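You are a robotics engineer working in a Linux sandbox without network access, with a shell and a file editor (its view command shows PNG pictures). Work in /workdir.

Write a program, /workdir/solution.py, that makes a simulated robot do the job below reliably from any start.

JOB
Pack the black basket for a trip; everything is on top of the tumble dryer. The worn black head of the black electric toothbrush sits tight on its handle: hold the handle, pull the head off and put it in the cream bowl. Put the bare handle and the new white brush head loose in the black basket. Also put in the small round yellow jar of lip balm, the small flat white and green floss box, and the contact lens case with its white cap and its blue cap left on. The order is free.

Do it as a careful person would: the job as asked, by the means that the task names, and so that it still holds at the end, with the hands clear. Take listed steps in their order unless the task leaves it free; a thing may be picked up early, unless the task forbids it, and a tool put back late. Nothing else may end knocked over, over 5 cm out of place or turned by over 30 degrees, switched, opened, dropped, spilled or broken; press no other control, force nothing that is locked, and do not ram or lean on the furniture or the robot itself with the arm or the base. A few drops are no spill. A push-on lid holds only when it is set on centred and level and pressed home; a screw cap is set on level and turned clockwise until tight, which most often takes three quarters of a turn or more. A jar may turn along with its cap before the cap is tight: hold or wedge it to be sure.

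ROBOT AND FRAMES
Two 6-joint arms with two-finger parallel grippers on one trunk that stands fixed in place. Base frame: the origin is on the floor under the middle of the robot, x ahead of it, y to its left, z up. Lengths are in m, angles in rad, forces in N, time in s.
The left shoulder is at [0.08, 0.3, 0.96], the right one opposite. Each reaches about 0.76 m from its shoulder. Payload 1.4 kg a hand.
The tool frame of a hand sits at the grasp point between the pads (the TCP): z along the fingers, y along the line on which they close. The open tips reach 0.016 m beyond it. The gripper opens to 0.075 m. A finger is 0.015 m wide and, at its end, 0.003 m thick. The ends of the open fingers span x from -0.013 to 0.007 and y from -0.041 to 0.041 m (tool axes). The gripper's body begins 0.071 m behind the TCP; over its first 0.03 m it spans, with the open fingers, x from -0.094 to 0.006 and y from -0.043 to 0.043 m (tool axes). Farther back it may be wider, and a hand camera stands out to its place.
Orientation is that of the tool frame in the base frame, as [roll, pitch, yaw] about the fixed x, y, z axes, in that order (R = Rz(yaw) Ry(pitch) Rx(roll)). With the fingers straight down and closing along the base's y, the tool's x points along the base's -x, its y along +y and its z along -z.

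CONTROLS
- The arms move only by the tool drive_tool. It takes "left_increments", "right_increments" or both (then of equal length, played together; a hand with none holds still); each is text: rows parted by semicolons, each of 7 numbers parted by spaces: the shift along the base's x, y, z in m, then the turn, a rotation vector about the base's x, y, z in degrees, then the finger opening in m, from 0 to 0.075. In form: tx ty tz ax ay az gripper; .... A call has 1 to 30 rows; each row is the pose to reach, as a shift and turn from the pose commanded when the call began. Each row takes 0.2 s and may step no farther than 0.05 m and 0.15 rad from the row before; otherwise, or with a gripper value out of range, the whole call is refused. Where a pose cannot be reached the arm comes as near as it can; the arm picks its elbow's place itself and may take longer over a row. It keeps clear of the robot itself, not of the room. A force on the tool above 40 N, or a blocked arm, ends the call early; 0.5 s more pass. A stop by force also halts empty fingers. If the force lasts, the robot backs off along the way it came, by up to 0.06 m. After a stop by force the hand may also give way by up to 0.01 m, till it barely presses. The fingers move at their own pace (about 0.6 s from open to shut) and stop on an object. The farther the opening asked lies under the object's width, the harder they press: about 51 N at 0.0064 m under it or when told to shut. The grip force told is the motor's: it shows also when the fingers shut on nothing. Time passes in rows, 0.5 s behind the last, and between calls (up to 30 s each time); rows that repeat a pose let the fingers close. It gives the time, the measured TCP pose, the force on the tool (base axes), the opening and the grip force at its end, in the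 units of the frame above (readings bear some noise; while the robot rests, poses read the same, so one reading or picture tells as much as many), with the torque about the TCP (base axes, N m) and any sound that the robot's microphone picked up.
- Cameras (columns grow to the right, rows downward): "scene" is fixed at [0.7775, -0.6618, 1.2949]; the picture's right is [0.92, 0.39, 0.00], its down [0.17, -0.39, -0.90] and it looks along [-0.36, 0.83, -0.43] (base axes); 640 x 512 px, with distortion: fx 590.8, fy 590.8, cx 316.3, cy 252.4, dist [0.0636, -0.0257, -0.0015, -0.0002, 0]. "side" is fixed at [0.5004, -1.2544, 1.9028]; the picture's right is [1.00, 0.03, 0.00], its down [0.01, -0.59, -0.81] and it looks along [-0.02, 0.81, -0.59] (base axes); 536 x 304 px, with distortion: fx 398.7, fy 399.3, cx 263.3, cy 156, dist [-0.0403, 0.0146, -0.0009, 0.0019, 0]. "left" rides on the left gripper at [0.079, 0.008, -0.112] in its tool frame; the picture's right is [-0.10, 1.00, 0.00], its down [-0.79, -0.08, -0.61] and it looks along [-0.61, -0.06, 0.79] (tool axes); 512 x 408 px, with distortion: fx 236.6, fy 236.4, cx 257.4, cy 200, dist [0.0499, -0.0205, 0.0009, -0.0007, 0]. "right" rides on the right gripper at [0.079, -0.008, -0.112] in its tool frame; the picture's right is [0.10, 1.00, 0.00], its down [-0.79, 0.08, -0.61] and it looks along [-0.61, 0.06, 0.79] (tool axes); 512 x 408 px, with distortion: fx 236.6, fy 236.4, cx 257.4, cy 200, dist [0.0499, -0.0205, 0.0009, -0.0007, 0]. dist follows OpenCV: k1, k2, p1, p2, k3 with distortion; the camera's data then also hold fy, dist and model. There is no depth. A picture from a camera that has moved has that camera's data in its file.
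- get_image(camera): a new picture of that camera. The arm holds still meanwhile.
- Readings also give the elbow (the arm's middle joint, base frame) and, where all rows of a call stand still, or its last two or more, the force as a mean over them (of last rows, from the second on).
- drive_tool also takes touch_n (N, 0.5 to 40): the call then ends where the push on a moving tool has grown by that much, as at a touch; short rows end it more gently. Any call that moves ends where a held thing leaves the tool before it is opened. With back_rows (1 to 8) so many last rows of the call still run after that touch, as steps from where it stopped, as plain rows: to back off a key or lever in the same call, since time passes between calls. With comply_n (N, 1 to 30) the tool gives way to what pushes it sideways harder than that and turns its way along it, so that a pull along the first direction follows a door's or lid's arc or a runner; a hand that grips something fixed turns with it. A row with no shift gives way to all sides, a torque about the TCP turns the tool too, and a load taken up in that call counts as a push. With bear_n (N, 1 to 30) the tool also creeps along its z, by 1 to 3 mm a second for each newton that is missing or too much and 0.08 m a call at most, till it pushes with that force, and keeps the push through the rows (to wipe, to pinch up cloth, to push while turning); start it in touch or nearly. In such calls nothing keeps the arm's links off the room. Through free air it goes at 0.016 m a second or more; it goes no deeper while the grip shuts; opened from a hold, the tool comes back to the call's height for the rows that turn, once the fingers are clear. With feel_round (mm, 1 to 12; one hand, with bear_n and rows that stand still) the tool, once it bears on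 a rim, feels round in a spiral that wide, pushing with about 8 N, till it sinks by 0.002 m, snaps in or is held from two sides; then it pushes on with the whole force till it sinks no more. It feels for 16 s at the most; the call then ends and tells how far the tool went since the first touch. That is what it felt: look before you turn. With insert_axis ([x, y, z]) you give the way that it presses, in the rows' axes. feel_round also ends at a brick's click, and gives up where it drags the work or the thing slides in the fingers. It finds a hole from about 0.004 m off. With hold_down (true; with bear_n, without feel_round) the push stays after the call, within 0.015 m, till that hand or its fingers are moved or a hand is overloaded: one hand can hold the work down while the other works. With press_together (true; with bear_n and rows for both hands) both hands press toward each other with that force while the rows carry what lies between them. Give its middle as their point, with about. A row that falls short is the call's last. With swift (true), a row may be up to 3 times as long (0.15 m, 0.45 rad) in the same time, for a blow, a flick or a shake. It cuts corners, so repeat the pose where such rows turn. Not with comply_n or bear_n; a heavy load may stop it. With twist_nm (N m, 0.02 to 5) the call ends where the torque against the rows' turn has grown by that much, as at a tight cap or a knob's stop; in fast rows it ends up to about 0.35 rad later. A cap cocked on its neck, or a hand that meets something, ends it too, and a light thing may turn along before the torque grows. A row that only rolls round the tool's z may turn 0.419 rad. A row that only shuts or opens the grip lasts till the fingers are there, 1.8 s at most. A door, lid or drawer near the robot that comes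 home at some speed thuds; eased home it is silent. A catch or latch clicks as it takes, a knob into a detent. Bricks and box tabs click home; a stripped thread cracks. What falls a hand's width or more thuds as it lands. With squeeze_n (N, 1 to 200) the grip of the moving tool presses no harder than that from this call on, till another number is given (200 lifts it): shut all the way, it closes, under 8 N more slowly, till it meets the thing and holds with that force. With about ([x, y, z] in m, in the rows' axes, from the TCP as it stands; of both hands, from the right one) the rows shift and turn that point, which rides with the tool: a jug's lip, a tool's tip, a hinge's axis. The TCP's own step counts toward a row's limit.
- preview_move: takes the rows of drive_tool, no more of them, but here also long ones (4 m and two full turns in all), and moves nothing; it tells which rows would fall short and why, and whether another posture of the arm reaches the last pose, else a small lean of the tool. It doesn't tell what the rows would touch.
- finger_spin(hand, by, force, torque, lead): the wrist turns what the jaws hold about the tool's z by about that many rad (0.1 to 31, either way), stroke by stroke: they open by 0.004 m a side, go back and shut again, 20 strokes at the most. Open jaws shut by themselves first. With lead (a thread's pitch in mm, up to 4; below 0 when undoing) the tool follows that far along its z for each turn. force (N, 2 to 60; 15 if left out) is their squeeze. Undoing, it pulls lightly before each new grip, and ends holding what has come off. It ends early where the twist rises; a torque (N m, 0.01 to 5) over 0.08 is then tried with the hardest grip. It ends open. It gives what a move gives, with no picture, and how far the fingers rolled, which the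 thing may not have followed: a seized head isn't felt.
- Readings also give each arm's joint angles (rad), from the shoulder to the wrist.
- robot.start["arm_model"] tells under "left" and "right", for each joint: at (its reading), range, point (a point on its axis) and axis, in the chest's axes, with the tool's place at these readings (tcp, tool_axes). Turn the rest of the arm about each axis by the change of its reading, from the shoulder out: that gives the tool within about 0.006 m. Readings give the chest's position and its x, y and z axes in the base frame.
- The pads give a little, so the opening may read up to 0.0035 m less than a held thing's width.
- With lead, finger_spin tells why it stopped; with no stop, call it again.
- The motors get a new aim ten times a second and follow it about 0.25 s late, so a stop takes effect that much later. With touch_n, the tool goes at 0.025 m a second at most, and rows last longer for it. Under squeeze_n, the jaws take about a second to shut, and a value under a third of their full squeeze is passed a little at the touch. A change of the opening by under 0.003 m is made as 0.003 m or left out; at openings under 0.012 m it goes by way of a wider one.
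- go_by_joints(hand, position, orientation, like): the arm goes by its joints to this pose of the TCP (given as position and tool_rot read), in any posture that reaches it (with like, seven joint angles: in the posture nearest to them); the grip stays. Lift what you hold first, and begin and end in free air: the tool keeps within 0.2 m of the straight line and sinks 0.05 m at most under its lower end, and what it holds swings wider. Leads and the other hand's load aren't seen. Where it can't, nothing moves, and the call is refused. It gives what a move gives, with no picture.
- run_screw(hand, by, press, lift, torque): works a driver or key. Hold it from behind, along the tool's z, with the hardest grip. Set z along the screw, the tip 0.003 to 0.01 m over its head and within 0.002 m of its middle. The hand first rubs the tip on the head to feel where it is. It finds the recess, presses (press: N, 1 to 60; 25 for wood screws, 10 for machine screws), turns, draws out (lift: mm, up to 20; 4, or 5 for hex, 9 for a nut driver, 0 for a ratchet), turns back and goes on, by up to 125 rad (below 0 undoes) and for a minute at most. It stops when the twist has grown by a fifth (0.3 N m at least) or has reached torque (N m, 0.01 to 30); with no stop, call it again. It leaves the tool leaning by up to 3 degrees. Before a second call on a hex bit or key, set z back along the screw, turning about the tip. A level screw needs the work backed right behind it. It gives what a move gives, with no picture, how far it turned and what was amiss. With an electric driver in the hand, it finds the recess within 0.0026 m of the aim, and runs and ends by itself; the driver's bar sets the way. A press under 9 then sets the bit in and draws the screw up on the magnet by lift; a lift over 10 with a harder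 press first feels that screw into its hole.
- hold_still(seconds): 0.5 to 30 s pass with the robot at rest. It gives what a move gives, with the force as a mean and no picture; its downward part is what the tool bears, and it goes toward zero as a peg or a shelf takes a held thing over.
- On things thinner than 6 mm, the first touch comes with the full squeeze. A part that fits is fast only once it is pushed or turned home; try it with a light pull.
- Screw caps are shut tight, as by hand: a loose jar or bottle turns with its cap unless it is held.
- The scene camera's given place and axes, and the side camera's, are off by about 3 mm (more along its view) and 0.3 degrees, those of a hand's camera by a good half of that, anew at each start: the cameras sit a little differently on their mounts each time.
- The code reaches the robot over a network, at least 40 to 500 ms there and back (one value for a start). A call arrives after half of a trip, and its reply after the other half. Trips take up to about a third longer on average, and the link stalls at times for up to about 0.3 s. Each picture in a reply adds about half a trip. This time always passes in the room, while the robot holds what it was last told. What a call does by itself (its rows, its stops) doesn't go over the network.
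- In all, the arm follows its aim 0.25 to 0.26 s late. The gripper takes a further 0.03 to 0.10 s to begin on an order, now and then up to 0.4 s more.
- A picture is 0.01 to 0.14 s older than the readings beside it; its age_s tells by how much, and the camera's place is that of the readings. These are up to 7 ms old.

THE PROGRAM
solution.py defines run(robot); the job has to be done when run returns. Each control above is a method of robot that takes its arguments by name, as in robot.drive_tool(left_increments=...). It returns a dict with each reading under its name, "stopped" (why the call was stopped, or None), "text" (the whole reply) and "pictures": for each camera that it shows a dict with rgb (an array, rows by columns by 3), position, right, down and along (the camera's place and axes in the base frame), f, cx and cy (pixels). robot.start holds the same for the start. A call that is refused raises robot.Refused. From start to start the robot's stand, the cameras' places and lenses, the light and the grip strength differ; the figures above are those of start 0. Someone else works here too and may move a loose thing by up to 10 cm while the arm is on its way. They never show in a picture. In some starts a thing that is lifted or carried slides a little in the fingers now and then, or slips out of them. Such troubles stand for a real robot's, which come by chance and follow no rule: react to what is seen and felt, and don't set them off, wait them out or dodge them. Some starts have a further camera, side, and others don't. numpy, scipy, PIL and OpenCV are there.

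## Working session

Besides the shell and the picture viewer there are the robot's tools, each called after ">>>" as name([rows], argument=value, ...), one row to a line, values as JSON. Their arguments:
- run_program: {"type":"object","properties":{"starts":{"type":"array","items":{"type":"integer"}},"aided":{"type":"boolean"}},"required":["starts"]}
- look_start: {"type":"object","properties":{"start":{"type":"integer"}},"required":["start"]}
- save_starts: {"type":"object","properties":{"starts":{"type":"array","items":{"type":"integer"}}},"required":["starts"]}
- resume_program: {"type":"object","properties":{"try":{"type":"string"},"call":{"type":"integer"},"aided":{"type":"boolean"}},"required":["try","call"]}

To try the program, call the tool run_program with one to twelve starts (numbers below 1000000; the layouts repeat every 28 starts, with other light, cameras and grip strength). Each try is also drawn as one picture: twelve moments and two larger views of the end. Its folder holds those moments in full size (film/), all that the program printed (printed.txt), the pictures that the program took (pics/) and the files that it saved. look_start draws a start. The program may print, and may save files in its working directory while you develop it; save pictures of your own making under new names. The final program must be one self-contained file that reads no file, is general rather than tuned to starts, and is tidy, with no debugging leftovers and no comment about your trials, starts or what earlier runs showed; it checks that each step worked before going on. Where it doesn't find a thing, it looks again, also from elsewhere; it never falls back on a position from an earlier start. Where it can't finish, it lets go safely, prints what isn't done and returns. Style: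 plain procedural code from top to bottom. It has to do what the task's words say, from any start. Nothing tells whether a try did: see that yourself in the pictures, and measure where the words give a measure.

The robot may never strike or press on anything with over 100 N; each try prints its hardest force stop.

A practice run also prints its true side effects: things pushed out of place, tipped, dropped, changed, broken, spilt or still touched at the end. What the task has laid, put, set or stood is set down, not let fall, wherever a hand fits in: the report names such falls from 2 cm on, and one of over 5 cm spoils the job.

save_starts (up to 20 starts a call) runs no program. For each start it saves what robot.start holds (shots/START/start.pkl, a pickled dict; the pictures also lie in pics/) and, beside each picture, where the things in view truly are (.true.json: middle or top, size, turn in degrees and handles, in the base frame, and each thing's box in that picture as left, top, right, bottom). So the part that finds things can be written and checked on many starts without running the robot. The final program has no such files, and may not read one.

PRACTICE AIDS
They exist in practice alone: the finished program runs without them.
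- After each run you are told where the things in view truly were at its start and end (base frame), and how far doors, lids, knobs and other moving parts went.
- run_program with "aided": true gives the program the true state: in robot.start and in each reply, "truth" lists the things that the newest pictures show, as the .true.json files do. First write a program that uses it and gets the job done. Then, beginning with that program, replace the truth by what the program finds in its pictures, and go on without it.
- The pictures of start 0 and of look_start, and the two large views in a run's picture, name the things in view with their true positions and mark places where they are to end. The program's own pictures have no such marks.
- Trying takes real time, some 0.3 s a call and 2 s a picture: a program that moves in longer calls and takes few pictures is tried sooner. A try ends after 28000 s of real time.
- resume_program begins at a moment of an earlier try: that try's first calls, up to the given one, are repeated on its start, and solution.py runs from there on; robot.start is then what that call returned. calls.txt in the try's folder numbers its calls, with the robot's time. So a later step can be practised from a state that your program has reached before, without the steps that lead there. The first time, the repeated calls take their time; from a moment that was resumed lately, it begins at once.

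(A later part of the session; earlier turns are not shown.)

```bash
cd /workdir && cat src/5_task.py
```

```text
# ---------------------------------------------------------------- looking about

# x, y, z, yaw and pitch of the left hand; the right hand takes their mirror images.
VIEWPOINTS = [(0.33, 0.27, 1.04, -15, 33), (0.42, 0.22, 1.01, -45, 28), (0.44, 0.24, 1.0, 0, 35),
              (0.35, 0.12, 1.04, -10, 18), (0.36, 0.30, 1.0, 5, 10), (0.5, 0.16, 1.0, -20, 38),
              (0.3, 0.1, 1.02, -30, 5)]
PARKING = (0.33, 0.36, 1.02, 0, 15)


def mirrored(hand, x, y, z, yaw, pitch):
    side = 1 if hand == "left" else -1
    return shift(x, side * y, z) @ pointing(side * yaw * DEG, pitch * DEG)


def view_onto(hand, pose):
    """A pose from which the hand's camera looks steeply at this place."""
    way = bearing(hand, pose)
    return shift(*pose[:2, 3], top() + 0.145) @ turn("z", way) @ shift(-0.085) @ pointing(0.0, 12 * DEG)


def park(hand):
    """Takes an empty hand out of the other one's way."""
    goal = mirrored(hand, *PARKING)
    if not holds(hand) and np.linalg.norm(difference(tool_pose(hand), goal)[:3]) > 0.04:
        travel(hand, goal)


def look(hand, sought=()):
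    """Takes a picture and brings the places of the things in it up to date."""
    view = make_view(hand, state["robot"].get_image(camera=hand)["pictures"][hand])
    if sight_basket(view):
        view["seen"].append("basket")
    for name in state["resting"]:
        known = state["places"].get(name)
        share = 0 if known is None else in_sight(view, name, known)
        pose = spot(view, name, known) if share > 0.3 else None
        missing = set(state["resting"]) - set(state["places"]) - set(state["packed"])
        due = (known is None or share > 0.9) and missing.isdisjoint(THINGS[name].get("lookalikes", ()))
        if pose is None and (due or name in sought):
            pose = spot(view, name)
        if pose is not None:
            state["places"][name] = pose
            view["seen"].append(name)
    log("look", hand, errors(view))  #D
    return view


def search(name, hands, viewpoints=VIEWPOINTS):
    """Looks for a thing, first where it was last; tells whether it showed on the top."""
    last = state["places"].get(name, state["lost"].get(name))
    hands = sorted(hands, key=lambda hand: 0 if last is None else np.abs(bearing(hand, last)))
    tour = [(hand, mirrored(hand, *viewpoint)) for hand in hands for viewpoint in viewpoints]
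    if last is not None:
        tour.insert(0, (hands[0], view_onto(hands[0], last)))
    for hand, viewpoint in tour:
        park(other_hand(hand))
        if not holds(hand):
            state["gaps"][hand] = FULL_OPEN
        travel(hand, viewpoint)
        view = look(hand, [name])
        if name in view["seen"]:
            return True
        if name in state["lost"] and shows_inside(view, name):
            state["resting"].remove(name)
            state["packed"][name] = shift(*GOALS[name][1:], FLOOR)
            return False
    return False


def empty_hands():
    return [hand for hand in HANDS if not holds(hand)]


def holder_of(name):
    return next((hand for hand in HANDS if holds(hand) and state["held"][hand][0] == name), None)


def find(name):
    return name in state["places"] or search(name, empty_hands())


def look_round():
    for hand in HANDS:
        for viewpoint in VIEWPOINTS[:3]:
            travel(hand, mirrored(hand, *viewpoint))
            look(hand)
        park(hand)


def survey():
    """Finds the things on the top, and with the basket the errors of both arms; tells whether the basket showed."""
    play({hand: between(state["commanded"][hand], shift(0, 0, 0.1) @ state["commanded"][hand], ROW_STEP)
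          for hand in HANDS})
    look_round()
    if not find("basket"):
        return False
    for name in state["resting"]:
        if name != "mug":
            find(name)
    points = np.concatenate([moved(pose, thing_points(name))[:, :2] for name, pose in state["places"].items()])
    state["known top"] = points.min(0), points.max(0)
    return True


def has_moved(name, earlier):
    """Whether a thing's place is now clearly another one; a round thing keeps its earlier heading."""
    if not THINGS[name]["period"]:
        state["places"][name] = on_top(*state["places"][name][:2, 3], heading(earlier))
    return np.abs(difference(earlier, state["places"][name]) / np.repeat([0.013, 0.17], 3)).max() > 1


# ---------------------------------------------------------------- taking and setting down

def grip(hand, name, path, width):
    """Brings the open fingers along a path, down to the top, and shuts them; tells whether they have the thing."""
    clear = approach(hand, path[:-1])
    slack = max(pressing(hand), 0) if clear else 0
    if clear:
        approach(hand, [shift(0, 0, -0.004) @ path[-1]])
    height = lowest(tool_pose(hand), finger_tips(finger_gap(hand)))
    log("down", clear, height, "miss", difference(tool_pose(hand), path[-1])[:3], state["reading"][hand + "_contact_force"], "press", pressing(hand))  #D
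    nudge(hand, np.r_[0, 0, max(pressing(hand) - slack, 0) + 0.001, 0, 0, 0])
    if height < 0.004 + THINGS[name]["size"][3] / 4:
        peek(hand)  #D
        set_gap(hand, 0, squeeze_n=200 if name in ("toothbrush", "handle") else 20)
        state["widths"][hand] = finger_gap(hand)
        log("gap", finger_gap(hand), state["reading"][hand + "_finger_force"])  #D
        if THINGS[name].get("narrowest", width) - 0.007 < finger_gap(hand) < width + 0.007:
            return True
    back_off(hand, open_for(width))
    return False


def back_off(hand, gap):
    """Opens the fingers and draws them back; empty ones stay shut, as they would sweep aside what lies by them."""
    if finger_gap(hand) > 0.003:
        set_gap(hand, gap)
    nudge(hand, np.r_[-0.05 * tool_pose(hand)[:3, 2] + [0, 0, 0.01], 0, 0, 0], 0.012)


def close_on(hand, name, grasp, width, confirmed):
    """Goes over a resting thing, looks at it again and grips it; tells whether the fingers have it.

    Unless its place is confirmed in another way, a thing that does not show is left to be searched for.
    """
    place = state["places"][name]
    log("grasp", name, hand, place @ grasp)  #D
    state["gaps"][hand] = open_for(width)
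    if not travel(hand, hover_over(place @ grasp)):
        return False
    if name not in look(hand, [name])["seen"] and not confirmed:
        state["lost"][name] = state["places"].pop(name)
        return False
    if has_moved(name, place):
        return False
    return grip(hand, name, [state["places"][name] @ grasp @ shift(0, 0, back) for back in (-0.03, -0.012, 0)], width)


def in_hand(hand, name, place):
    """The pose, in the tool's frame, of a thing that lay at this place when the fingers shut on it."""
    tool = shift(0, 0, -lowest(tool_pose(hand), finger_tips(finger_gap(hand)))) @ tool_pose(hand)
    pose = inv(tool) @ place
    along = inv(pose)[0, 3] if THINGS[name]["size"][0] > 0.03 else 0
    pose[1, 3] -= moved(pose, np.array([[along, 0, middle_of(name)[2]]]))[0, 1]
    return pose


def note_load(hand, name):
    state["resting"].remove(name)
    state["held"][hand] = (name, in_hand(hand, name, state["places"].pop(name)))


def draw_clear(hand, name):
    """Slides a gripped thing sideways to where it has more room, and lets go of it."""
    place = state["places"][name]
    asides = span(-0.07, 0.07, 0.01)
    options = place @ shift(0, asides)
    merits = room_to_roll(name, options, obstacles(name)) - 0.05 * np.abs(asides)
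    state["places"][name] = options[merits.argmax()]
    start, change = tool_pose(hand), state["places"][name][:3, 3] - place[:3, 3]
    approach(hand, [shift(*step) @ start for step in (0.3 * change + [0, 0, 0.004], change + [0, 0, 0.004], change)])
    back_off(hand, finger_gap(hand) + 0.026)


def pick(name):
    """Takes a thing from the top with the hand that suits it best; gives that hand, or None.

    A long thing that has rolled against something is first drawn clear by one end.
    """
    missed_at = None
    for _ in range(6):
        if not find(name):
            break
        confirmed = missed_at is not None and not has_moved(name, missed_at)
        plan = best_grasp(name, [(hand, option) for hand in empty_hands() for option in grips_for(hand, name)])
        ends = THINGS[name].get("ends", []) if plan[0] < CRAMPED else []
        by_end = best_grasp(name, [(hand, option) for hand in empty_hands() for option in ends])
        cramped = by_end[0] > plan[0] + 0.03
        merit, grasp, width, hand = by_end if cramped else plan
        log("pick", name, plan[0], by_end[0])  #D
        if merit < HOPELESS:
            break
        park(other_hand(hand))
        gripped = close_on(hand, name, grasp, width, confirmed)
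        missed_at = None if name in state["places"] else state["lost"][name]
        if gripped and cramped:
            draw_clear(hand, name)
        elif gripped:
            note_load(hand, name)
            return hand
    return None


def set_down(hand, place):
    """Lays the hand's load on the top at this place, still between the fingers; tells whether it got there."""
    name, pose = state["held"][hand]
    goal = place @ inv(pose)
    if not travel(hand, shift(0, 0, 0.025) @ goal):
        return False
    approach(hand, [shift(0, 0, 0.01) @ goal, goal, shift(0, 0, -0.003) @ goal])
    log("set down", name, inv(state["places"]["basket"]) @ place, difference(tool_pose(hand), goal)[:3], pressing(hand))  #D
    if not holds(hand):
        back_off(hand, 0)
        return False
    nudge(hand, difference(state["commanded"][hand], read_pose(hand)))
    peek(hand)  #D
    place = tool_pose(hand) @ state["held"].pop(hand)[1]
    state["places"][name] = on_top(*place[:2, 3], heading(place))
    state["resting"].append(name)
    return True


def shift_grip(hand, name, grasp, width):
    """Takes a new grip on a thing just set down; the fingers stay at its sides, so that it cannot roll away."""
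    set_gap(hand, finger_gap(hand) + 0.016)
    start, goal = tool_pose(hand), state["places"][name] @ grasp
    path = [shift(0, 0, 0.005) @ displaced(start, share * difference(start, goal)) for share in (0.3, 1)]
    return grip(hand, name, path + [goal], width)


def put_away(hand):
    """Sets the hand's load down in its vessel, once two looks agree on where that is."""
    if not holds(hand):
        return
    name = state["held"][hand][0]
    vessel = GOALS[name][0]
    confirmed = False
    park(other_hand(hand))
    for _ in range(7):
        if not holds(hand):
            return
        way = plan_placing(hand, vessel)
        place = state["places"][vessel]
        if not travel(hand, place @ way[0]):
            continue
        if vessel not in look(hand, [vessel])["seen"] and not confirmed:
            log("NOVESSEL")  #D
            confirmed = search(vessel, [hand]) and not has_moved(vessel, place)
            continue
        if has_moved(vessel, place):
            continue
        path = state["places"][vessel] @ way
        approach(hand, [*path, path[-1]])
        log("placed", pressing(hand) < BLOCKED, inv(state["places"][vessel]) @ tool_pose(hand), "miss", difference(tool_pose(hand), path[-1])[:3], state["reading"][hand + "_contact_force"], pressing(hand))  #D
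        peek(hand)  #D
        if holds(hand) and lowest(tool_pose(hand), load_points(hand)) < 0.046:
            nudge(hand, np.r_[0, 0, max(pressing(hand) - 0.004, 0), 0, 0, 0])
            pose = inv(state["places"][vessel]) @ tool_pose(hand) @ state["held"].pop(hand)[1]
            set_gap(hand, release_gap(hand))
            state["packed"][name] = settled(name, pose)
        approach(hand, [pose for pose in path[::-1] if pose[2, 3] > tool_pose(hand)[2, 3] + 0.005])
        peek(hand)  #D


def let_go(hand):
    """Lays a load that cannot be put away on a free part of the top, and draws the hand away."""
    if not holds(hand):
        return
    if not set_down(hand, plan_rest(hand)) and holds(hand):
        height = lowest(tool_pose(hand), load_points(hand))
        approach(hand, between(tool_pose(hand), shift(0, 0, -height) @ tool_pose(hand), 0.015))
        note_loss(hand)
    back_off(hand, FULL_OPEN)


def pack(name):
    """Brings a thing into its vessel, also after it has slipped or been moved."""
    for _ in range(5):
        hand = None if name in state["packed"] else holder_of(name) or pick(name)
        if hand is None:
            return
        put_away(hand)
        let_go(hand)


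# ---------------------------------------------------------------- the toothbrush

def between_fingers(pose):
    """The toothbrush's pose in the tool's frame, once the fingers have centred it and lined it up."""
    middle = middle_of("toothbrush")
    x, _, z = moved(pose, middle[None])[0]
    lean = np.arctan2(-pose[2, 0], pose[0, 0])
    return shift(x, 0, z) @ turn("y", lean) @ turn("x", np.pi * (pose[0, 0] > 0)) @ shift(*-middle)


def hand_over(giver):
    """Passes the toothbrush to the other hand, so that it is never laid on the power button on its underside."""
    taker, pose = other_hand(giver), state["held"][giver][1]
    place, grasp = plan_handover(giver)
    state["gaps"][taker] = 0.06
    if not travel(giver, place @ inv(pose)) or not travel(taker, hover_over(tool_pose(giver) @ pose @ grasp)):
        return
    approach(taker, [tool_pose(giver) @ pose @ grasp @ shift(0, 0, back) for back in (-0.025, -0.008, 0)])
    peek(taker)  #D
    set_gap(taker, 0, squeeze_n=200)
    state["widths"][taker] = finger_gap(taker)
    log("handover gap", finger_gap(taker))  #D
    empty = taker
    if holds(giver) and abs(finger_gap(taker) - state["widths"][giver]) < 0.005:
        state["held"] = {taker: ("toothbrush", between_fingers(inv(tool_pose(taker)) @ tool_pose(giver) @ pose))}
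        empty = giver
    back_off(empty, 0.055)
    park(empty)


def pull(shares):
    """Draws the two hands apart along the toothbrush that both grip; tells whether its head came off."""
    place = state["places"]["toothbrush"]
    parts = {"left": ("worn head", place @ shift(HEAD_ON_HANDLE, 0, HANDLE_AXIS - HEAD_AXIS)),
             "right": ("handle", place)}
    poses = {hand: in_hand(hand, *parts[hand]) for hand in HANDS}
    before = dict(state["commanded"])
    play({hand: between(before[hand], shift(0, 0, 0.015) @ before[hand], 0.008) for hand in HANDS})
    start = strained = {hand: tool_pose(hand) for hand in HANDS}
    off = False
    for _ in range(14):
        if not off:
            strained = {hand: tool_pose(hand) for hand in HANDS}
        play({hand: between(pose, shift(*0.02 * shares[hand] * place[:3, 0]) @ pose, 0.005)
              for hand, pose in state["commanded"].items()})
        left, right = (difference(start[hand], tool_pose(hand))[:3] @ place[:3, 0] for hand in HANDS)
        both = all(map(gripping, HANDS))
        off = off or "pop" in state["reading"]["text"] or (both and right - left > 0.06)
        log("pull", *[(inv(place)[:3, :3] @ difference(start[hand], tool_pose(hand)).reshape(2, 3).T).T.ravel().round(3) for hand in HANDS], *[finger_gap(hand) for hand in HANDS], "pop" in state["reading"]["text"])  #D
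        if not both or (off and right - left > 0.04):
            break
    for hand in HANDS:
        if not gripping(hand):
            back_off(hand, 0)
    if not off:
        play({hand: between(pose, before[hand] if gripping(hand) else pose, 0.01)
              for hand, pose in state["commanded"].items()})
        return False
    del state["places"]["toothbrush"]
    state["resting"].remove("toothbrush")
    for hand in HANDS:
        give = difference(start[hand], strained[hand])[3:] @ start[hand][:3, 1]
        state["held"][hand] = (parts[hand][0], turn("y", -give) @ poses[hand])
    return True


def join_and_pull(grasps, shares):
    """One hand has the resting toothbrush; the other joins it for the pull, anew if one of them slips off."""
    for _ in range(6):
        free = [hand for hand in HANDS if not gripping(hand)]
        if len(free) == 2:
            break
        if all(close_on(hand, "toothbrush", grasps[hand], PULL_GRIPS[hand][3], True) for hand in free) and pull(shares):
            return True
    for hand in filter(gripping, HANDS):
        back_off(hand, open_for(PULL_GRIPS[hand][3]))
    return False


def take_apart():
    """Holds the toothbrush's handle and pulls its head off; tells whether the head came off."""
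    turned = False
    for _ in range(4):
        giver = pick("toothbrush")
        if giver is None:
            return False
        for _ in range(2):
            if not turned and holds(giver):
                hand_over(giver)
                turned = holds(other_hand(giver))
        carrier = holder_of("toothbrush")
        if carrier is None:
            continue
        place, grasps, shares = plan_pull(carrier)
        if not set_down(carrier, place):
            let_go(carrier)
            continue
        if shift_grip(carrier, "toothbrush", grasps[carrier], PULL_GRIPS[carrier][3]) and join_and_pull(grasps, shares):
            return True
    return False


def level_handle():
    """The pull turns and shifts the handle in the fingers; a new grip on the top levels it, a look tells the rest."""
    if holds("right") and set_down("right", plan_rest("right")):
        option = THINGS["handle"]["grips"][0]
        if shift_grip("right", "handle", plan_grasp("right", "handle", option)[1], option[3]):
            note_load("right", "handle")
            sight_handle(look("right"))
            peek("right")  #D


# ---------------------------------------------------------------- the job

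def check_packed():
    """Looks over the top again and packs what still shows there, also from close by."""
    names = [name for name in GOALS if name in state["packed"] or name in state["resting"]]
    state["resting"] += [name for name in names if name not in state["resting"]]
    look_round()
    state["resting"] = [name for name in state["resting"] if name in state["places"]]
    for name in names:
        if name in state["places"] and search(name, empty_hands(), []):
            log("STILL OUT", name, state["places"][name])  #D
            state["packed"].pop(name, None)
            pack(name)


def do_job():
    if not survey():
        return
    for name in ("floss", "lip balm", "lens case", "new head"):
        pack(name)
    if find("bowl") and take_apart():
        put_away("left")
        let_go("left")
        park("left")
        level_handle()
        pack("handle")
        pack("worn head")
    check_packed()


def clear_hands():
    for hand in HANDS:
        let_go(hand)
        park(hand)


def run(robot):
    begin(robot)
    for stage in (do_job, clear_hands):
        try:
            stage()
        except robot.Refused as refusal:
            print("A call was refused:", refusal)
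    for name, (vessel, _, _) in GOALS.items():
        if name not in state["packed"]:
            print(f"Not done: the {name} is not known to be in the {vessel}.")
    log("packed", list(state["packed"]))  #D
```

```bash
cd /workdir && cat src/2_vision.py
```

```text
# ---------------------------------------------------------------- seeing

FINGER_TIP = np.array([(0.009, 0, 0.013), (0.009, 0.002, 0.013), (-0.001, 0, 0.013),
                       (0.009, 0.008, -0.019), (-0.03, 0, -0.019), (0.009, 0, -0.019)])
FINGER_ROOT = np.array([(0.009, 0.008, -0.019), (-0.03, 0, -0.019), (0.009, 0, -0.019),
                        (0.009, 0.024, -0.053), (0.008, 0.024, -0.072), (0.008, 0, -0.072),
                        (-0.06, 0, -0.045), (-0.06, 0.024, -0.075)])
PALM = np.array(combinations([-0.094, 0.009], [-0.05, 0.05], [-0.064, -0.13])).T
WRIST = np.array(combinations([-0.13, -0.01], [-0.04, 0.04], [-0.1, -0.28])).T
STALK = np.array(combinations([-0.02, 0.097], [-0.02, 0.02], [-0.095, -0.13])).T


def hand_bodies(gap):
    fingers = [(body + [0, gap / 2, 0]) * [1, side, 1] for body in (FINGER_TIP, FINGER_ROOT) for side in (-1, 1)]
    return fingers + [PALM]


def pixels(view, points):
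    """Where points, given in the camera's frame, lie in the picture."""
    lens = view["lens"]
    k1, k2, p1, p2, k3 = lens["dist"]
    depth = np.maximum(points[..., 2], 1e-3)
    x, y = np.clip(points[..., 0] / depth, -6, 6), np.clip(points[..., 1] / depth, -6, 6)
    r2 = np.minimum(x * x + y * y, 2.2)
    radial = 1 + r2 * (k1 + r2 * (k2 + r2 * k3))
    return np.stack([lens["f"] * (x * radial + 2 * p1 * x * y + p2 * (r2 + 2 * x * x)) + lens["cx"],
                     lens["fy"] * (y * radial + p1 * (r2 + 2 * y * y) + 2 * p2 * x * y) + lens["cy"]], -1)


def ahead(points):
    """The corners of a convex body, cut off just before the camera."""
    front, back = points[points[:, 2] >= 0.02], points[points[:, 2] < 0.02]
    share = (front[:, None, 2:] - 0.02) / (front[:, None, 2:] - back[None, :, 2:])
    return np.concatenate([front, (front[:, None] + share * (back[None] - front[:, None])).reshape(-1, 3)])


def footprint(view, bodies, pose, margin):
    """The pixels that convex bodies at this pose cover."""
    mask = np.zeros(view["shape"], np.uint8)
    for body in bodies:
        points = ahead(moved(inv(view["camera"]) @ pose, body))
        if len(points) > 2:
            corners = np.round(pixels(view, points)).astype(np.int32)
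            cv2.fillConvexPoly(mask, cv2.convexHull(corners), 1)
    return cv2.dilate(mask, cv2.getStructuringElement(cv2.MORPH_ELLIPSE, (2 * margin + 1,) * 2)) > 0


def sample(image, spots):
    """Values of a picture between its pixels; NaN outside it."""
    flat = spots.reshape(-1, 2).astype(np.float32)
    padded = np.pad(flat, ((0, 1024 - len(flat) % 1024), (0, 0))).reshape(-1, 1024, 2)
    values = cv2.remap(image, padded, None, cv2.INTER_LINEAR, borderValue=np.nan)
    return values.ravel()[:len(flat)].reshape(spots.shape[:-1])


def make_view(camera, picture):
    """Turns a picture into colour maps that do not depend on the light, with the hands masked out."""
    read = shift(*picture["position"])
    read[:3, :3] = Rotation.from_matrix(np.transpose([picture[key] for key in ("right", "down", "along")])).as_matrix()
    rgb = cv2.GaussianBlur(np.asarray(picture["rgb"], np.float32), (0, 0), 0.7)
    view = dict(name=camera, seen=[], lens=picture, shape=rgb.shape[:2], read=read, camera=read)
    if camera in HANDS:
        view["camera"] = correction(camera, read_angles(camera), joint_errors(camera)) @ read
    hidden = np.zeros(view["shape"], bool)
    for hand in HANDS:
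        bodies = hand_bodies(finger_gap(hand)) + ([] if hand == camera else [WRIST, STALK])
        hidden |= footprint(view, bodies, tool_pose(hand), 4 if hand == camera else 7)
    grey = rgb.mean(2)
    white = np.percentile(grey[~hidden], 80)
    surface = rgb[~hidden & (grey > 0.55 * white) & (rgb.max(2) < 248)]
    tint = np.median(surface / surface.mean(1, keepdims=True), 0) if len(surface) > 200 else np.ones(3)
    red, green, blue = np.moveaxis(rgb / tint.astype(np.float32), 2, 0)
    level = 0.5 * cv2.GaussianBlur(grey, (0, 0), 4) + 0.2 * white
    light = grey / white
    view["colours"] = dict(
        black=-np.log(np.minimum(light, 0.7) + 0.05) / 0.5,
        white=np.log(np.maximum(light, 0.15)) / 0.05,
        yellow=(red - blue) / level / 0.25,
        blue=(blue - red) / level / 0.25,
        green=(green - red) / level / 0.12,
        teal=((green + blue) / 2 - red) / level / 0.07,
        cream=cv2.GaussianBlur(red - blue, (0, 0), 0.8) / level / 0.045)
    view["colours"]["dark"] = view["colours"]["black"]
    smooth = cv2.GaussianBlur(rgb / tint.astype(np.float32), (0, 0), 0.8)
    red, green, blue = np.moveaxis(smooth / (smooth.mean(2, keepdims=True) + 0.05 * white), 2, 0)
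    view["marks"] = dict(
        jet=light < 0.26,
        black=light < 0.45,
        yellow=(red - blue > 0.4) & (green - blue > 0.2),
        blue=(blue - green > 0.22) & (blue - green > 1.8 * (green - red)),
        green=(green - red > 0.25) & (green > blue - 0.03),
        teal=(green - red > 0.1) & (blue - red > 0.1) & (np.abs(blue - green) < 0.15),
        mint=(green - red > 0.07) & (green - blue > 0.03) & (light > 0.25),
        print=(green - red > 0.035) & (light > 0.25),
        pale=light > 0.3,
        light=light > 0.45,
        cream=(view["colours"]["cream"] > 1.5) & (view["colours"]["cream"] < 8))
    view["detail"] = view["colours"]["white"] - cv2.GaussianBlur(view["colours"]["white"], (0, 0), 3)
    view["hidden"] = hidden
    return view


def colour_maps(view, name, hidden):
    return {colour: np.where(hidden, np.nan, view["colours"][colour]).astype(np.float32)
            for colour, _ in THINGS[name]["parts"]}


def outline(view, name, relative, spacing):
    """Points along a thing's outline (in its own frame), with outward normals in the picture and colours."""
    hulls = []
    for colour, body in THINGS[name]["parts"]:
        points = ahead(moved(relative, body))
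        if len(points) > 2:
            flat = points[:, :2] / points[:, 2:] * view["lens"]["f"]
            order = cv2.convexHull(flat.astype(np.float32), returnPoints=False)[:, 0]
            edges = np.roll(flat[order], -1, 0) - flat[order]
            lengths = np.linalg.norm(edges, axis=1) + 1e-9
            hulls.append((colour, points[order], flat[order], lengths, edges[:, ::-1] * [1, -1] / lengths[:, None]))
    spots, normals, colours = [np.zeros((0, 3))], [np.zeros((0, 2))], []
    for index, (colour, points, flat, lengths, outward) in enumerate(hulls):
        ends = np.r_[0, np.cumsum(lengths)]
        along = np.arange(spacing / 2, ends[-1], spacing)
        edge = np.searchsorted(ends, along) - 1
        share = ((along - ends[edge]) / lengths[edge])[:, None]
        first, second = points[edge], np.roll(points, -1, 0)[edge]
        share = share / second[:, 2:] / (share / second[:, 2:] + (1 - share) / first[:, 2:])
        spot = first + share * (second - first)
        seen = spot[:, :2] / spot[:, 2:] * view["lens"]["f"]
        keep = np.abs(seen).max(1) < 0.8 * view["shape"][1]
        for other, (_, _, corners, _, sides) in enumerate(hulls):
            if other != index and not (other == 0 and THINGS[name].get("covered")):
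                keep &= (seen @ sides.T - (corners * sides).sum(1)).max(1) > 1
        spots.append(spot[keep])
        normals.append(outward[edge][keep])
        colours += [colour] * keep.sum()
    return moved(inv(relative), np.concatenate(spots)), np.concatenate(normals), np.array(colours, str)


def match_edges(view, maps, name, relative, reach):
    """For each outline point, the strongest edge of its colour within reach pixels (NaN if none)."""
    points, normals, colours = outline(view, name, relative, 3)
    spots = pixels(view, moved(relative, points))
    steps = span(-reach - 1.5, reach + 1.5, 0.5)
    profiles = np.full((len(points), len(steps)), np.nan)
    for colour, image in maps.items():
        mine = colours == colour
        profiles[mine] = sample(image, spots[mine, None] + normals[mine, None] * steps[:, None])
    drops = profiles[:, :-4] - profiles[:, 4:]
    if name == "bowl":
        # Its shadow has nearly the same tint, but only the bowl has sharp edges.
        detail = sample(view["detail"], spots[:, None] + normals[:, None] * steps[:, None])
        drops = 0.6 * (np.clip(drops, -1, 1.5) + np.minimum(np.abs(detail[:, :-4] - detail[:, 4:]), 2)) - 0.1
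    visible = np.isfinite(drops[:, drops.shape[1] // 2])
    drops = np.nan_to_num(drops, nan=-1)
    beside = np.array([drops[:, :-2], drops[:, 2:]])
    peaks = (drops[:, 1:-1] >= beside.max(0)) & (beside.min(0) > 0)
    nearness = 1 - 0.4 * np.abs(steps[3:-3]) / reach
    best = (drops[:, 1:-1] * peaks * nearness).argmax(1)
    before, peak, after = (drops[np.arange(len(best)), best + k] for k in range(3))
    offset = steps[3:-3][best] + 0.25 * (before - after) / np.minimum(before - 2 * peak + after, -1e-6)
    offset[~visible | (peak < 0.35) | ~peaks[np.arange(len(best)), best]] = np.nan
    return points, normals, colours, spots + normals * offset[:, None], visible


def fit_outline(view, maps, name, relative_of, prior, spread, start, reaches):
    """Fits the values that relative_of turns into the thing's pose in the camera's frame.

    Gives the values, their spread and, for each colour, the share of the visible outline that lies on
    edges and the share of the outline that is visible. One more value takes up the swelling by blur.
    """
    prior, values = np.r_[prior, 0.3], np.r_[start, 0.3]
    certainty = np.diag(np.r_[np.zeros(len(start)), 1 / 0.5 ** 2])
    certainty[:-1, :-1] = inv(spread)
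    for reach in reaches:
        points, normals, colours, edges, visible = match_edges(view, maps, name, relative_of(values[:-1]), reach)
        found = np.isfinite(edges[:, 0])

        def misses(guess):
            spots = pixels(view, moved(relative_of(guess[:-1]), points[found]))
            return ((spots - edges[found]) * normals[found]).sum(1) - guess[-1]

        miss = misses(values)
        slopes = np.transpose([(misses(values + 1e-5 * unit) - miss) / 1e-5 for unit in np.eye(len(values))])
        for _ in range(4):
            weights = np.where(colours[found] == "white", 0.1, 0.3) / (1 + (miss / max(0.8, reach / 3)) ** 2)
            normal = slopes.T @ (weights[:, None] * slopes) + certainty
            step = np.linalg.solve(normal, slopes.T @ (weights * miss) + certainty @ (values - prior))
            values, miss = values - step, miss - slopes @ step
    good = np.zeros(len(found), bool)
    good[found] = np.abs(miss) < np.where(np.isin(colours[found], ["white", "cream"]), 2.5, 1.6)
    parts = [colours == colour for colour in maps]
    quality = np.array([good[part].sum() / max(6, visible[part].sum()) for part in parts])
    shown = np.array([visible[part].sum() / max(1, part.sum()) for part in parts])
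    return values[:-1], inv(normal)[:-1, :-1], quality, shown


def signs_of(view, name, relative, hidden, unseen):
    """For each of a thing's signs, how far the share of its patch that shows it lies over the least share."""
    shares = []
    for mark, points, least in THINGS[name].get("signs", []):
        image = np.where(hidden, np.nan, view["marks"][mark]).astype(np.float32)
        values = sample(image, pixels(view, moved(relative, points)))
        values = values[np.isfinite(values)]
        shares.append(values.mean() - least if len(values) > len(points) / 2 else unseen)
    return np.array(shares + [0])


def sight_range(name):
    return 0.55 if THINGS[name]["size"][3] > 0.04 else 0.4


def guesses(view, maps, name, hidden, near):
    """The most likely x, y and yaw of a thing that rests on the top, best first."""
    thing = THINGS[name]
    step = 0.008 if thing["size"][3] > 0.04 else 0.003
    anchor = np.array(thing["anchor"], float)
    xs, ys = span(*WORK_X, step), span(*WORK_Y, step)
    grid = np.transpose(combinations(xs, ys, [top() + anchor[2]]))
    taken = hidden.copy()
    for other, pose in state["places"].items():
        if other in thing.get("lookalikes", ()):
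            taken |= footprint(view, [thing_points(other)], pose, 10)
        elif other in view["seen"] and other != name:
            taken |= footprint(view, [thing_points(other)], pose, 5)
    mark = (view["marks"][thing["mark"]] & ~taken).astype(np.float32)
    seeds = sample(mark, pixels(view, moved(inv(view["camera"]), grid))) > 0.5
    halo = np.ones((2 * thing.get("halo", 0) + 1,) * 2, np.uint8)
    seeds = cv2.dilate(seeds.reshape(len(xs), -1).astype(np.uint8), halo).ravel() > 0
    if near is not None:
        seeds &= np.linalg.norm(grid - moved(near, anchor[None]), axis=1) < 0.03
    grid = grid[seeds & (np.linalg.norm(grid - view["camera"][:3, 3], axis=1) < sight_range(name))]
    cells = np.unique(np.floor(grid[:, :2] / 0.06), axis=0, return_inverse=True)[1].ravel()
    yaws = np.arange(0, max(thing["period"], 1), 20) * DEG
    if near is not None and thing["period"] and thing["size"][0] > 0.05:
        yaws = heading(near) + np.array([-20, 0, 20]) * DEG
    fine = np.array([-8, -4, 0, 4, 8] if thing["period"] else [0]) * DEG
    weights = {colour: 0.4 if colour == "white" else 1 for colour in maps}
    results = []
    for cell in np.unique(cells):
        spots = grid[cells == cell]
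        for yaw in yaws:
            relative = inv(view["camera"]) @ shift(*spots.mean(0)) @ turn("z", yaw) @ shift(*-anchor)
            extent = view["lens"]["f"] * thing["size"][0] / max(relative[2, 3], 0.05)
            points, normals, colours = outline(view, name, relative, max(extent / 9, 2))
            if len(points) < 12:
                continue
            outward = np.c_[normals, np.zeros(len(normals))] @ relative[:3, :3] * step
            x, spin = combinations(np.arange(len(spots)), yaw + fine)
            poses = shift(*spots[x].T) @ turn("z", spin) @ shift(*-anchor)
            relatives = (inv(view["camera"]) @ poses).astype(np.float32)
            scores = 0
            for colour, image in maps.items():
                mine = colours == colour
                inner, outer = (sample(image, pixels(view, moved(relatives, probes.astype(np.float32))))
                                for probes in (points[mine] - outward[mine], points[mine] + outward[mine]))
                contrast = np.nan_to_num(np.clip(inner - outer, -1, 1), nan=0.2).sum(1) / max(mine.sum(), 1)
                scores = scores + contrast * weights[colour]
            best = scores.argmax()
            results.append((scores[best] / sum(weights.values()), *poses[best, :2, 3], spin[best]))
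    chosen = []
    for score, *place in sorted(results, reverse=True):
        distinct = all(np.abs(np.subtract(place, other) / [0.01, 0.01, 0.3]).max() > 1 for other in chosen)
        if score > 0.25 and distinct and len(chosen) < 6:
            chosen.append(np.array(place))
    return chosen


def out_of_sight(view, name):
    """Pixels that tell nothing about a thing on the top: the hands, their loads and the vessels."""
    hidden = view["hidden"].copy()
    for hand, (load, pose) in state["held"].items():
        hidden |= footprint(view, [body for _, body in THINGS[load]["parts"]], tool_pose(hand) @ pose, 8)
    if name != "basket" and "basket" in state["places"]:
        hidden |= footprint(view, [THINGS["basket"]["parts"][0][1]], state["places"]["basket"], 3)
    if name in ("worn head", "new head") and "worn head" in state["packed"]:
        hidden |= footprint(view, [upright([(0, 0.035), (0.04, 0.07), (0.07, 0.07)])], state["places"]["bowl"], 3)
    return hidden


def in_sight(view, name, pose):
    """The share of a thing at this pose that the picture would show."""
    points = moved(inv(view["camera"]) @ pose, thing_points(name))
    if points[:, 2].min() < 0.03 or np.linalg.norm(points.mean(0)) > sight_range(name):
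        return 0.0
    return np.mean(sample((~out_of_sight(view, name)).astype(np.float32), pixels(view, points)) > 0.5)


def best_fit(view, name, hidden, near):
    """The score and the pose of the best sound fit of a thing that rests on the top (0 and None if there is none)."""
    maps = colour_maps(view, name, hidden)
    to_camera = inv(view["camera"])
    spread = np.diag([0.006, 0.006, 0.15 if THINGS[name]["period"] else 1e-3]) ** 2
    starts = guesses(view, maps, name, hidden, near)
    if near is not None:
        starts.insert(0, np.r_[near[:2, 3], heading(near)])
    least = THINGS[name].get("least", 0.65)
    reaches = (20, 14, 10, 7, 5, 4, 3, 3) if name == "bowl" else (7, 5, 4, 3, 3)
    best, best_score = None, 0
    for start in starts:
        place, _, quality, visible = fit_outline(view, maps, name, lambda values: to_camera @ on_top(*values),
                                                 start, spread, start, reaches)
        signs = signs_of(view, name, to_camera @ on_top(*place), hidden, -1 if near is None else 0)
        score = (quality * (0.7 + 0.3 * visible)).mean() + 0.5 * np.minimum(signs, 0.4).sum()
        state.setdefault("trace", []).append((name, place, quality, visible, signs, score))  #D
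        shown = visible.min() > 0.55 if near is None else visible[0] > 0.25 and visible.min() > 0.1
        sound = shown and (quality >= least).all() and signs.min() >= 0
        if sound and score > best_score + 0.02:
            best, best_score = on_top(*place), score
    return best_score, best


def spot(view, name, near=None):
    """The pose of a thing that rests on the top, or None if this picture does not show it there."""
    hidden = out_of_sight(view, name)
    models = [name] + (THINGS[name].get("fallen", []) if name in state["lost"] else [])
    return max((best_fit(view, model, hidden, near) for model in models), key=lambda fit: fit[0])[1]


def sight_handle(view):
    """Corrects how far along itself the handle sits in the fingers, by the size of its butt in the picture."""
    hand = view["name"]
    pose = state["held"][hand][1]
    maps = colour_maps(view, "handle end on", view["hidden"])
    to_camera = inv(view["camera"]) @ tool_pose(hand)
    spread = np.diag([0.015, 0.001, 0.002, 0.002, 0.001, 0.12, 0.03]) ** 2
    best_score = 0.62
    for slide in span(-0.03, 0.03, 0.01):
        values, _, [quality], [visible] = fit_outline(
            view, maps, "handle end on", lambda values: to_camera @ twist(values[1:]) @ pose @ shift(values[0]),
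            np.zeros(7), spread, np.r_[slide, np.zeros(6)], (24, 16, 12, 8, 5, 3, 3))
        score = quality - 2 * abs(values[0])
        log("slide", slide, values[0], quality, visible)  #D
        if visible > 0.5 and abs(values[0]) < 0.035 and score > best_score:
            state["held"][hand], best_score = ("handle", pose @ shift(values[0])), score


def shows_inside(view, name):
    """Whether a thing's colour shows in the opening of its vessel, where that colour tells it apart."""
    if name not in COLOURED + ("worn head",) or GOALS[name][0] not in view["seen"]:
        return False
    vessel = GOALS[name][0]
    length, width, corner, height, _ = THINGS[vessel]["size"]
    rim = slab(length - 0.006, width - 0.006, max(corner - 0.006, 0), height)
    opening = footprint(view, [rim], state["places"][vessel], 0) & ~view["hidden"]
    return (view["marks"]["jet" if name == "worn head" else THINGS[name]["mark"]] & opening).sum() >= 12


def sight_basket(view):
    """Updates the basket's place and the joint errors from the basket's outline; tells if it showed."""
    hand = view["name"]
    hidden = out_of_sight(view, "basket")
    maps = colour_maps(view, "basket", hidden)
    angles, tool = read_angles(hand), read_pose(hand)
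    lens_on_tool = inv(tool) @ view["read"]

    def relative_of(values):
        camera = correction(hand, angles, values[arm_slice(hand)]) @ tool @ twist(values[16:]) @ lens_on_tool
        return inv(camera) @ shift(*values[13:15], values[12]) @ turn("z", values[15])

    def attempt(place, loose, reaches):
        prior = np.r_[state["estimate"][:13], place, np.zeros(6)]
        spread = np.diag(np.r_[np.zeros(16), [0.0013] * 3, [0.004] * 3] ** 2)
        spread[:16, :16] = state["spread"] + np.diag(np.r_[[0.0015] * 12, 0, 0.0007, 0.0007, 0.004] ** 2)
        if loose:
            spread[13:16, :] = spread[:, 13:16] = 0
            spread[13:16, 13:16] = np.diag([0.05, 0.05, 0.5]) ** 2
        values, after, [quality], [visible] = fit_outline(view, maps, "basket", relative_of,
                                                          prior, spread, prior, reaches)
        surprise = (values - prior) @ np.linalg.solve(spread, values - prior)
        state.setdefault("trace", []).append(("basket", values[13:16], quality, visible, surprise, loose))  #D
        sound = quality >= 0.65 and visible >= (0.4 if loose else 0.25) and surprise <= 35
        matched = quality * visible * len(outline(view, "basket", relative_of(values), 3)[0])
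        return [(matched, values[:16], after[:16, :16])] if sound else []

    unsure = np.sqrt(np.trace(state["spread"][arm_slice(hand), arm_slice(hand)])) > 4.5 * DEG
    wide = (24, 16, 12, 8, 5, 3, 3)
    fits = []
    if "basket" in state["places"]:
        for first in [0] if unsure else [3, 1]:
            fits = fits or attempt(state["estimate"][13:], False, wide[first:])
    fits = fits or [fit for place in guesses(view, maps, "basket", hidden, None) for fit in attempt(place, True, wide)]
    if fits:
        _, state["estimate"], state["spread"] = max(fits, key=lambda fit: fit[0])
        state["places"]["basket"] = on_top(*state["estimate"][13:])
        view["camera"] = correction(hand, angles, joint_errors(hand)) @ view["read"]
    return bool(fits)
```

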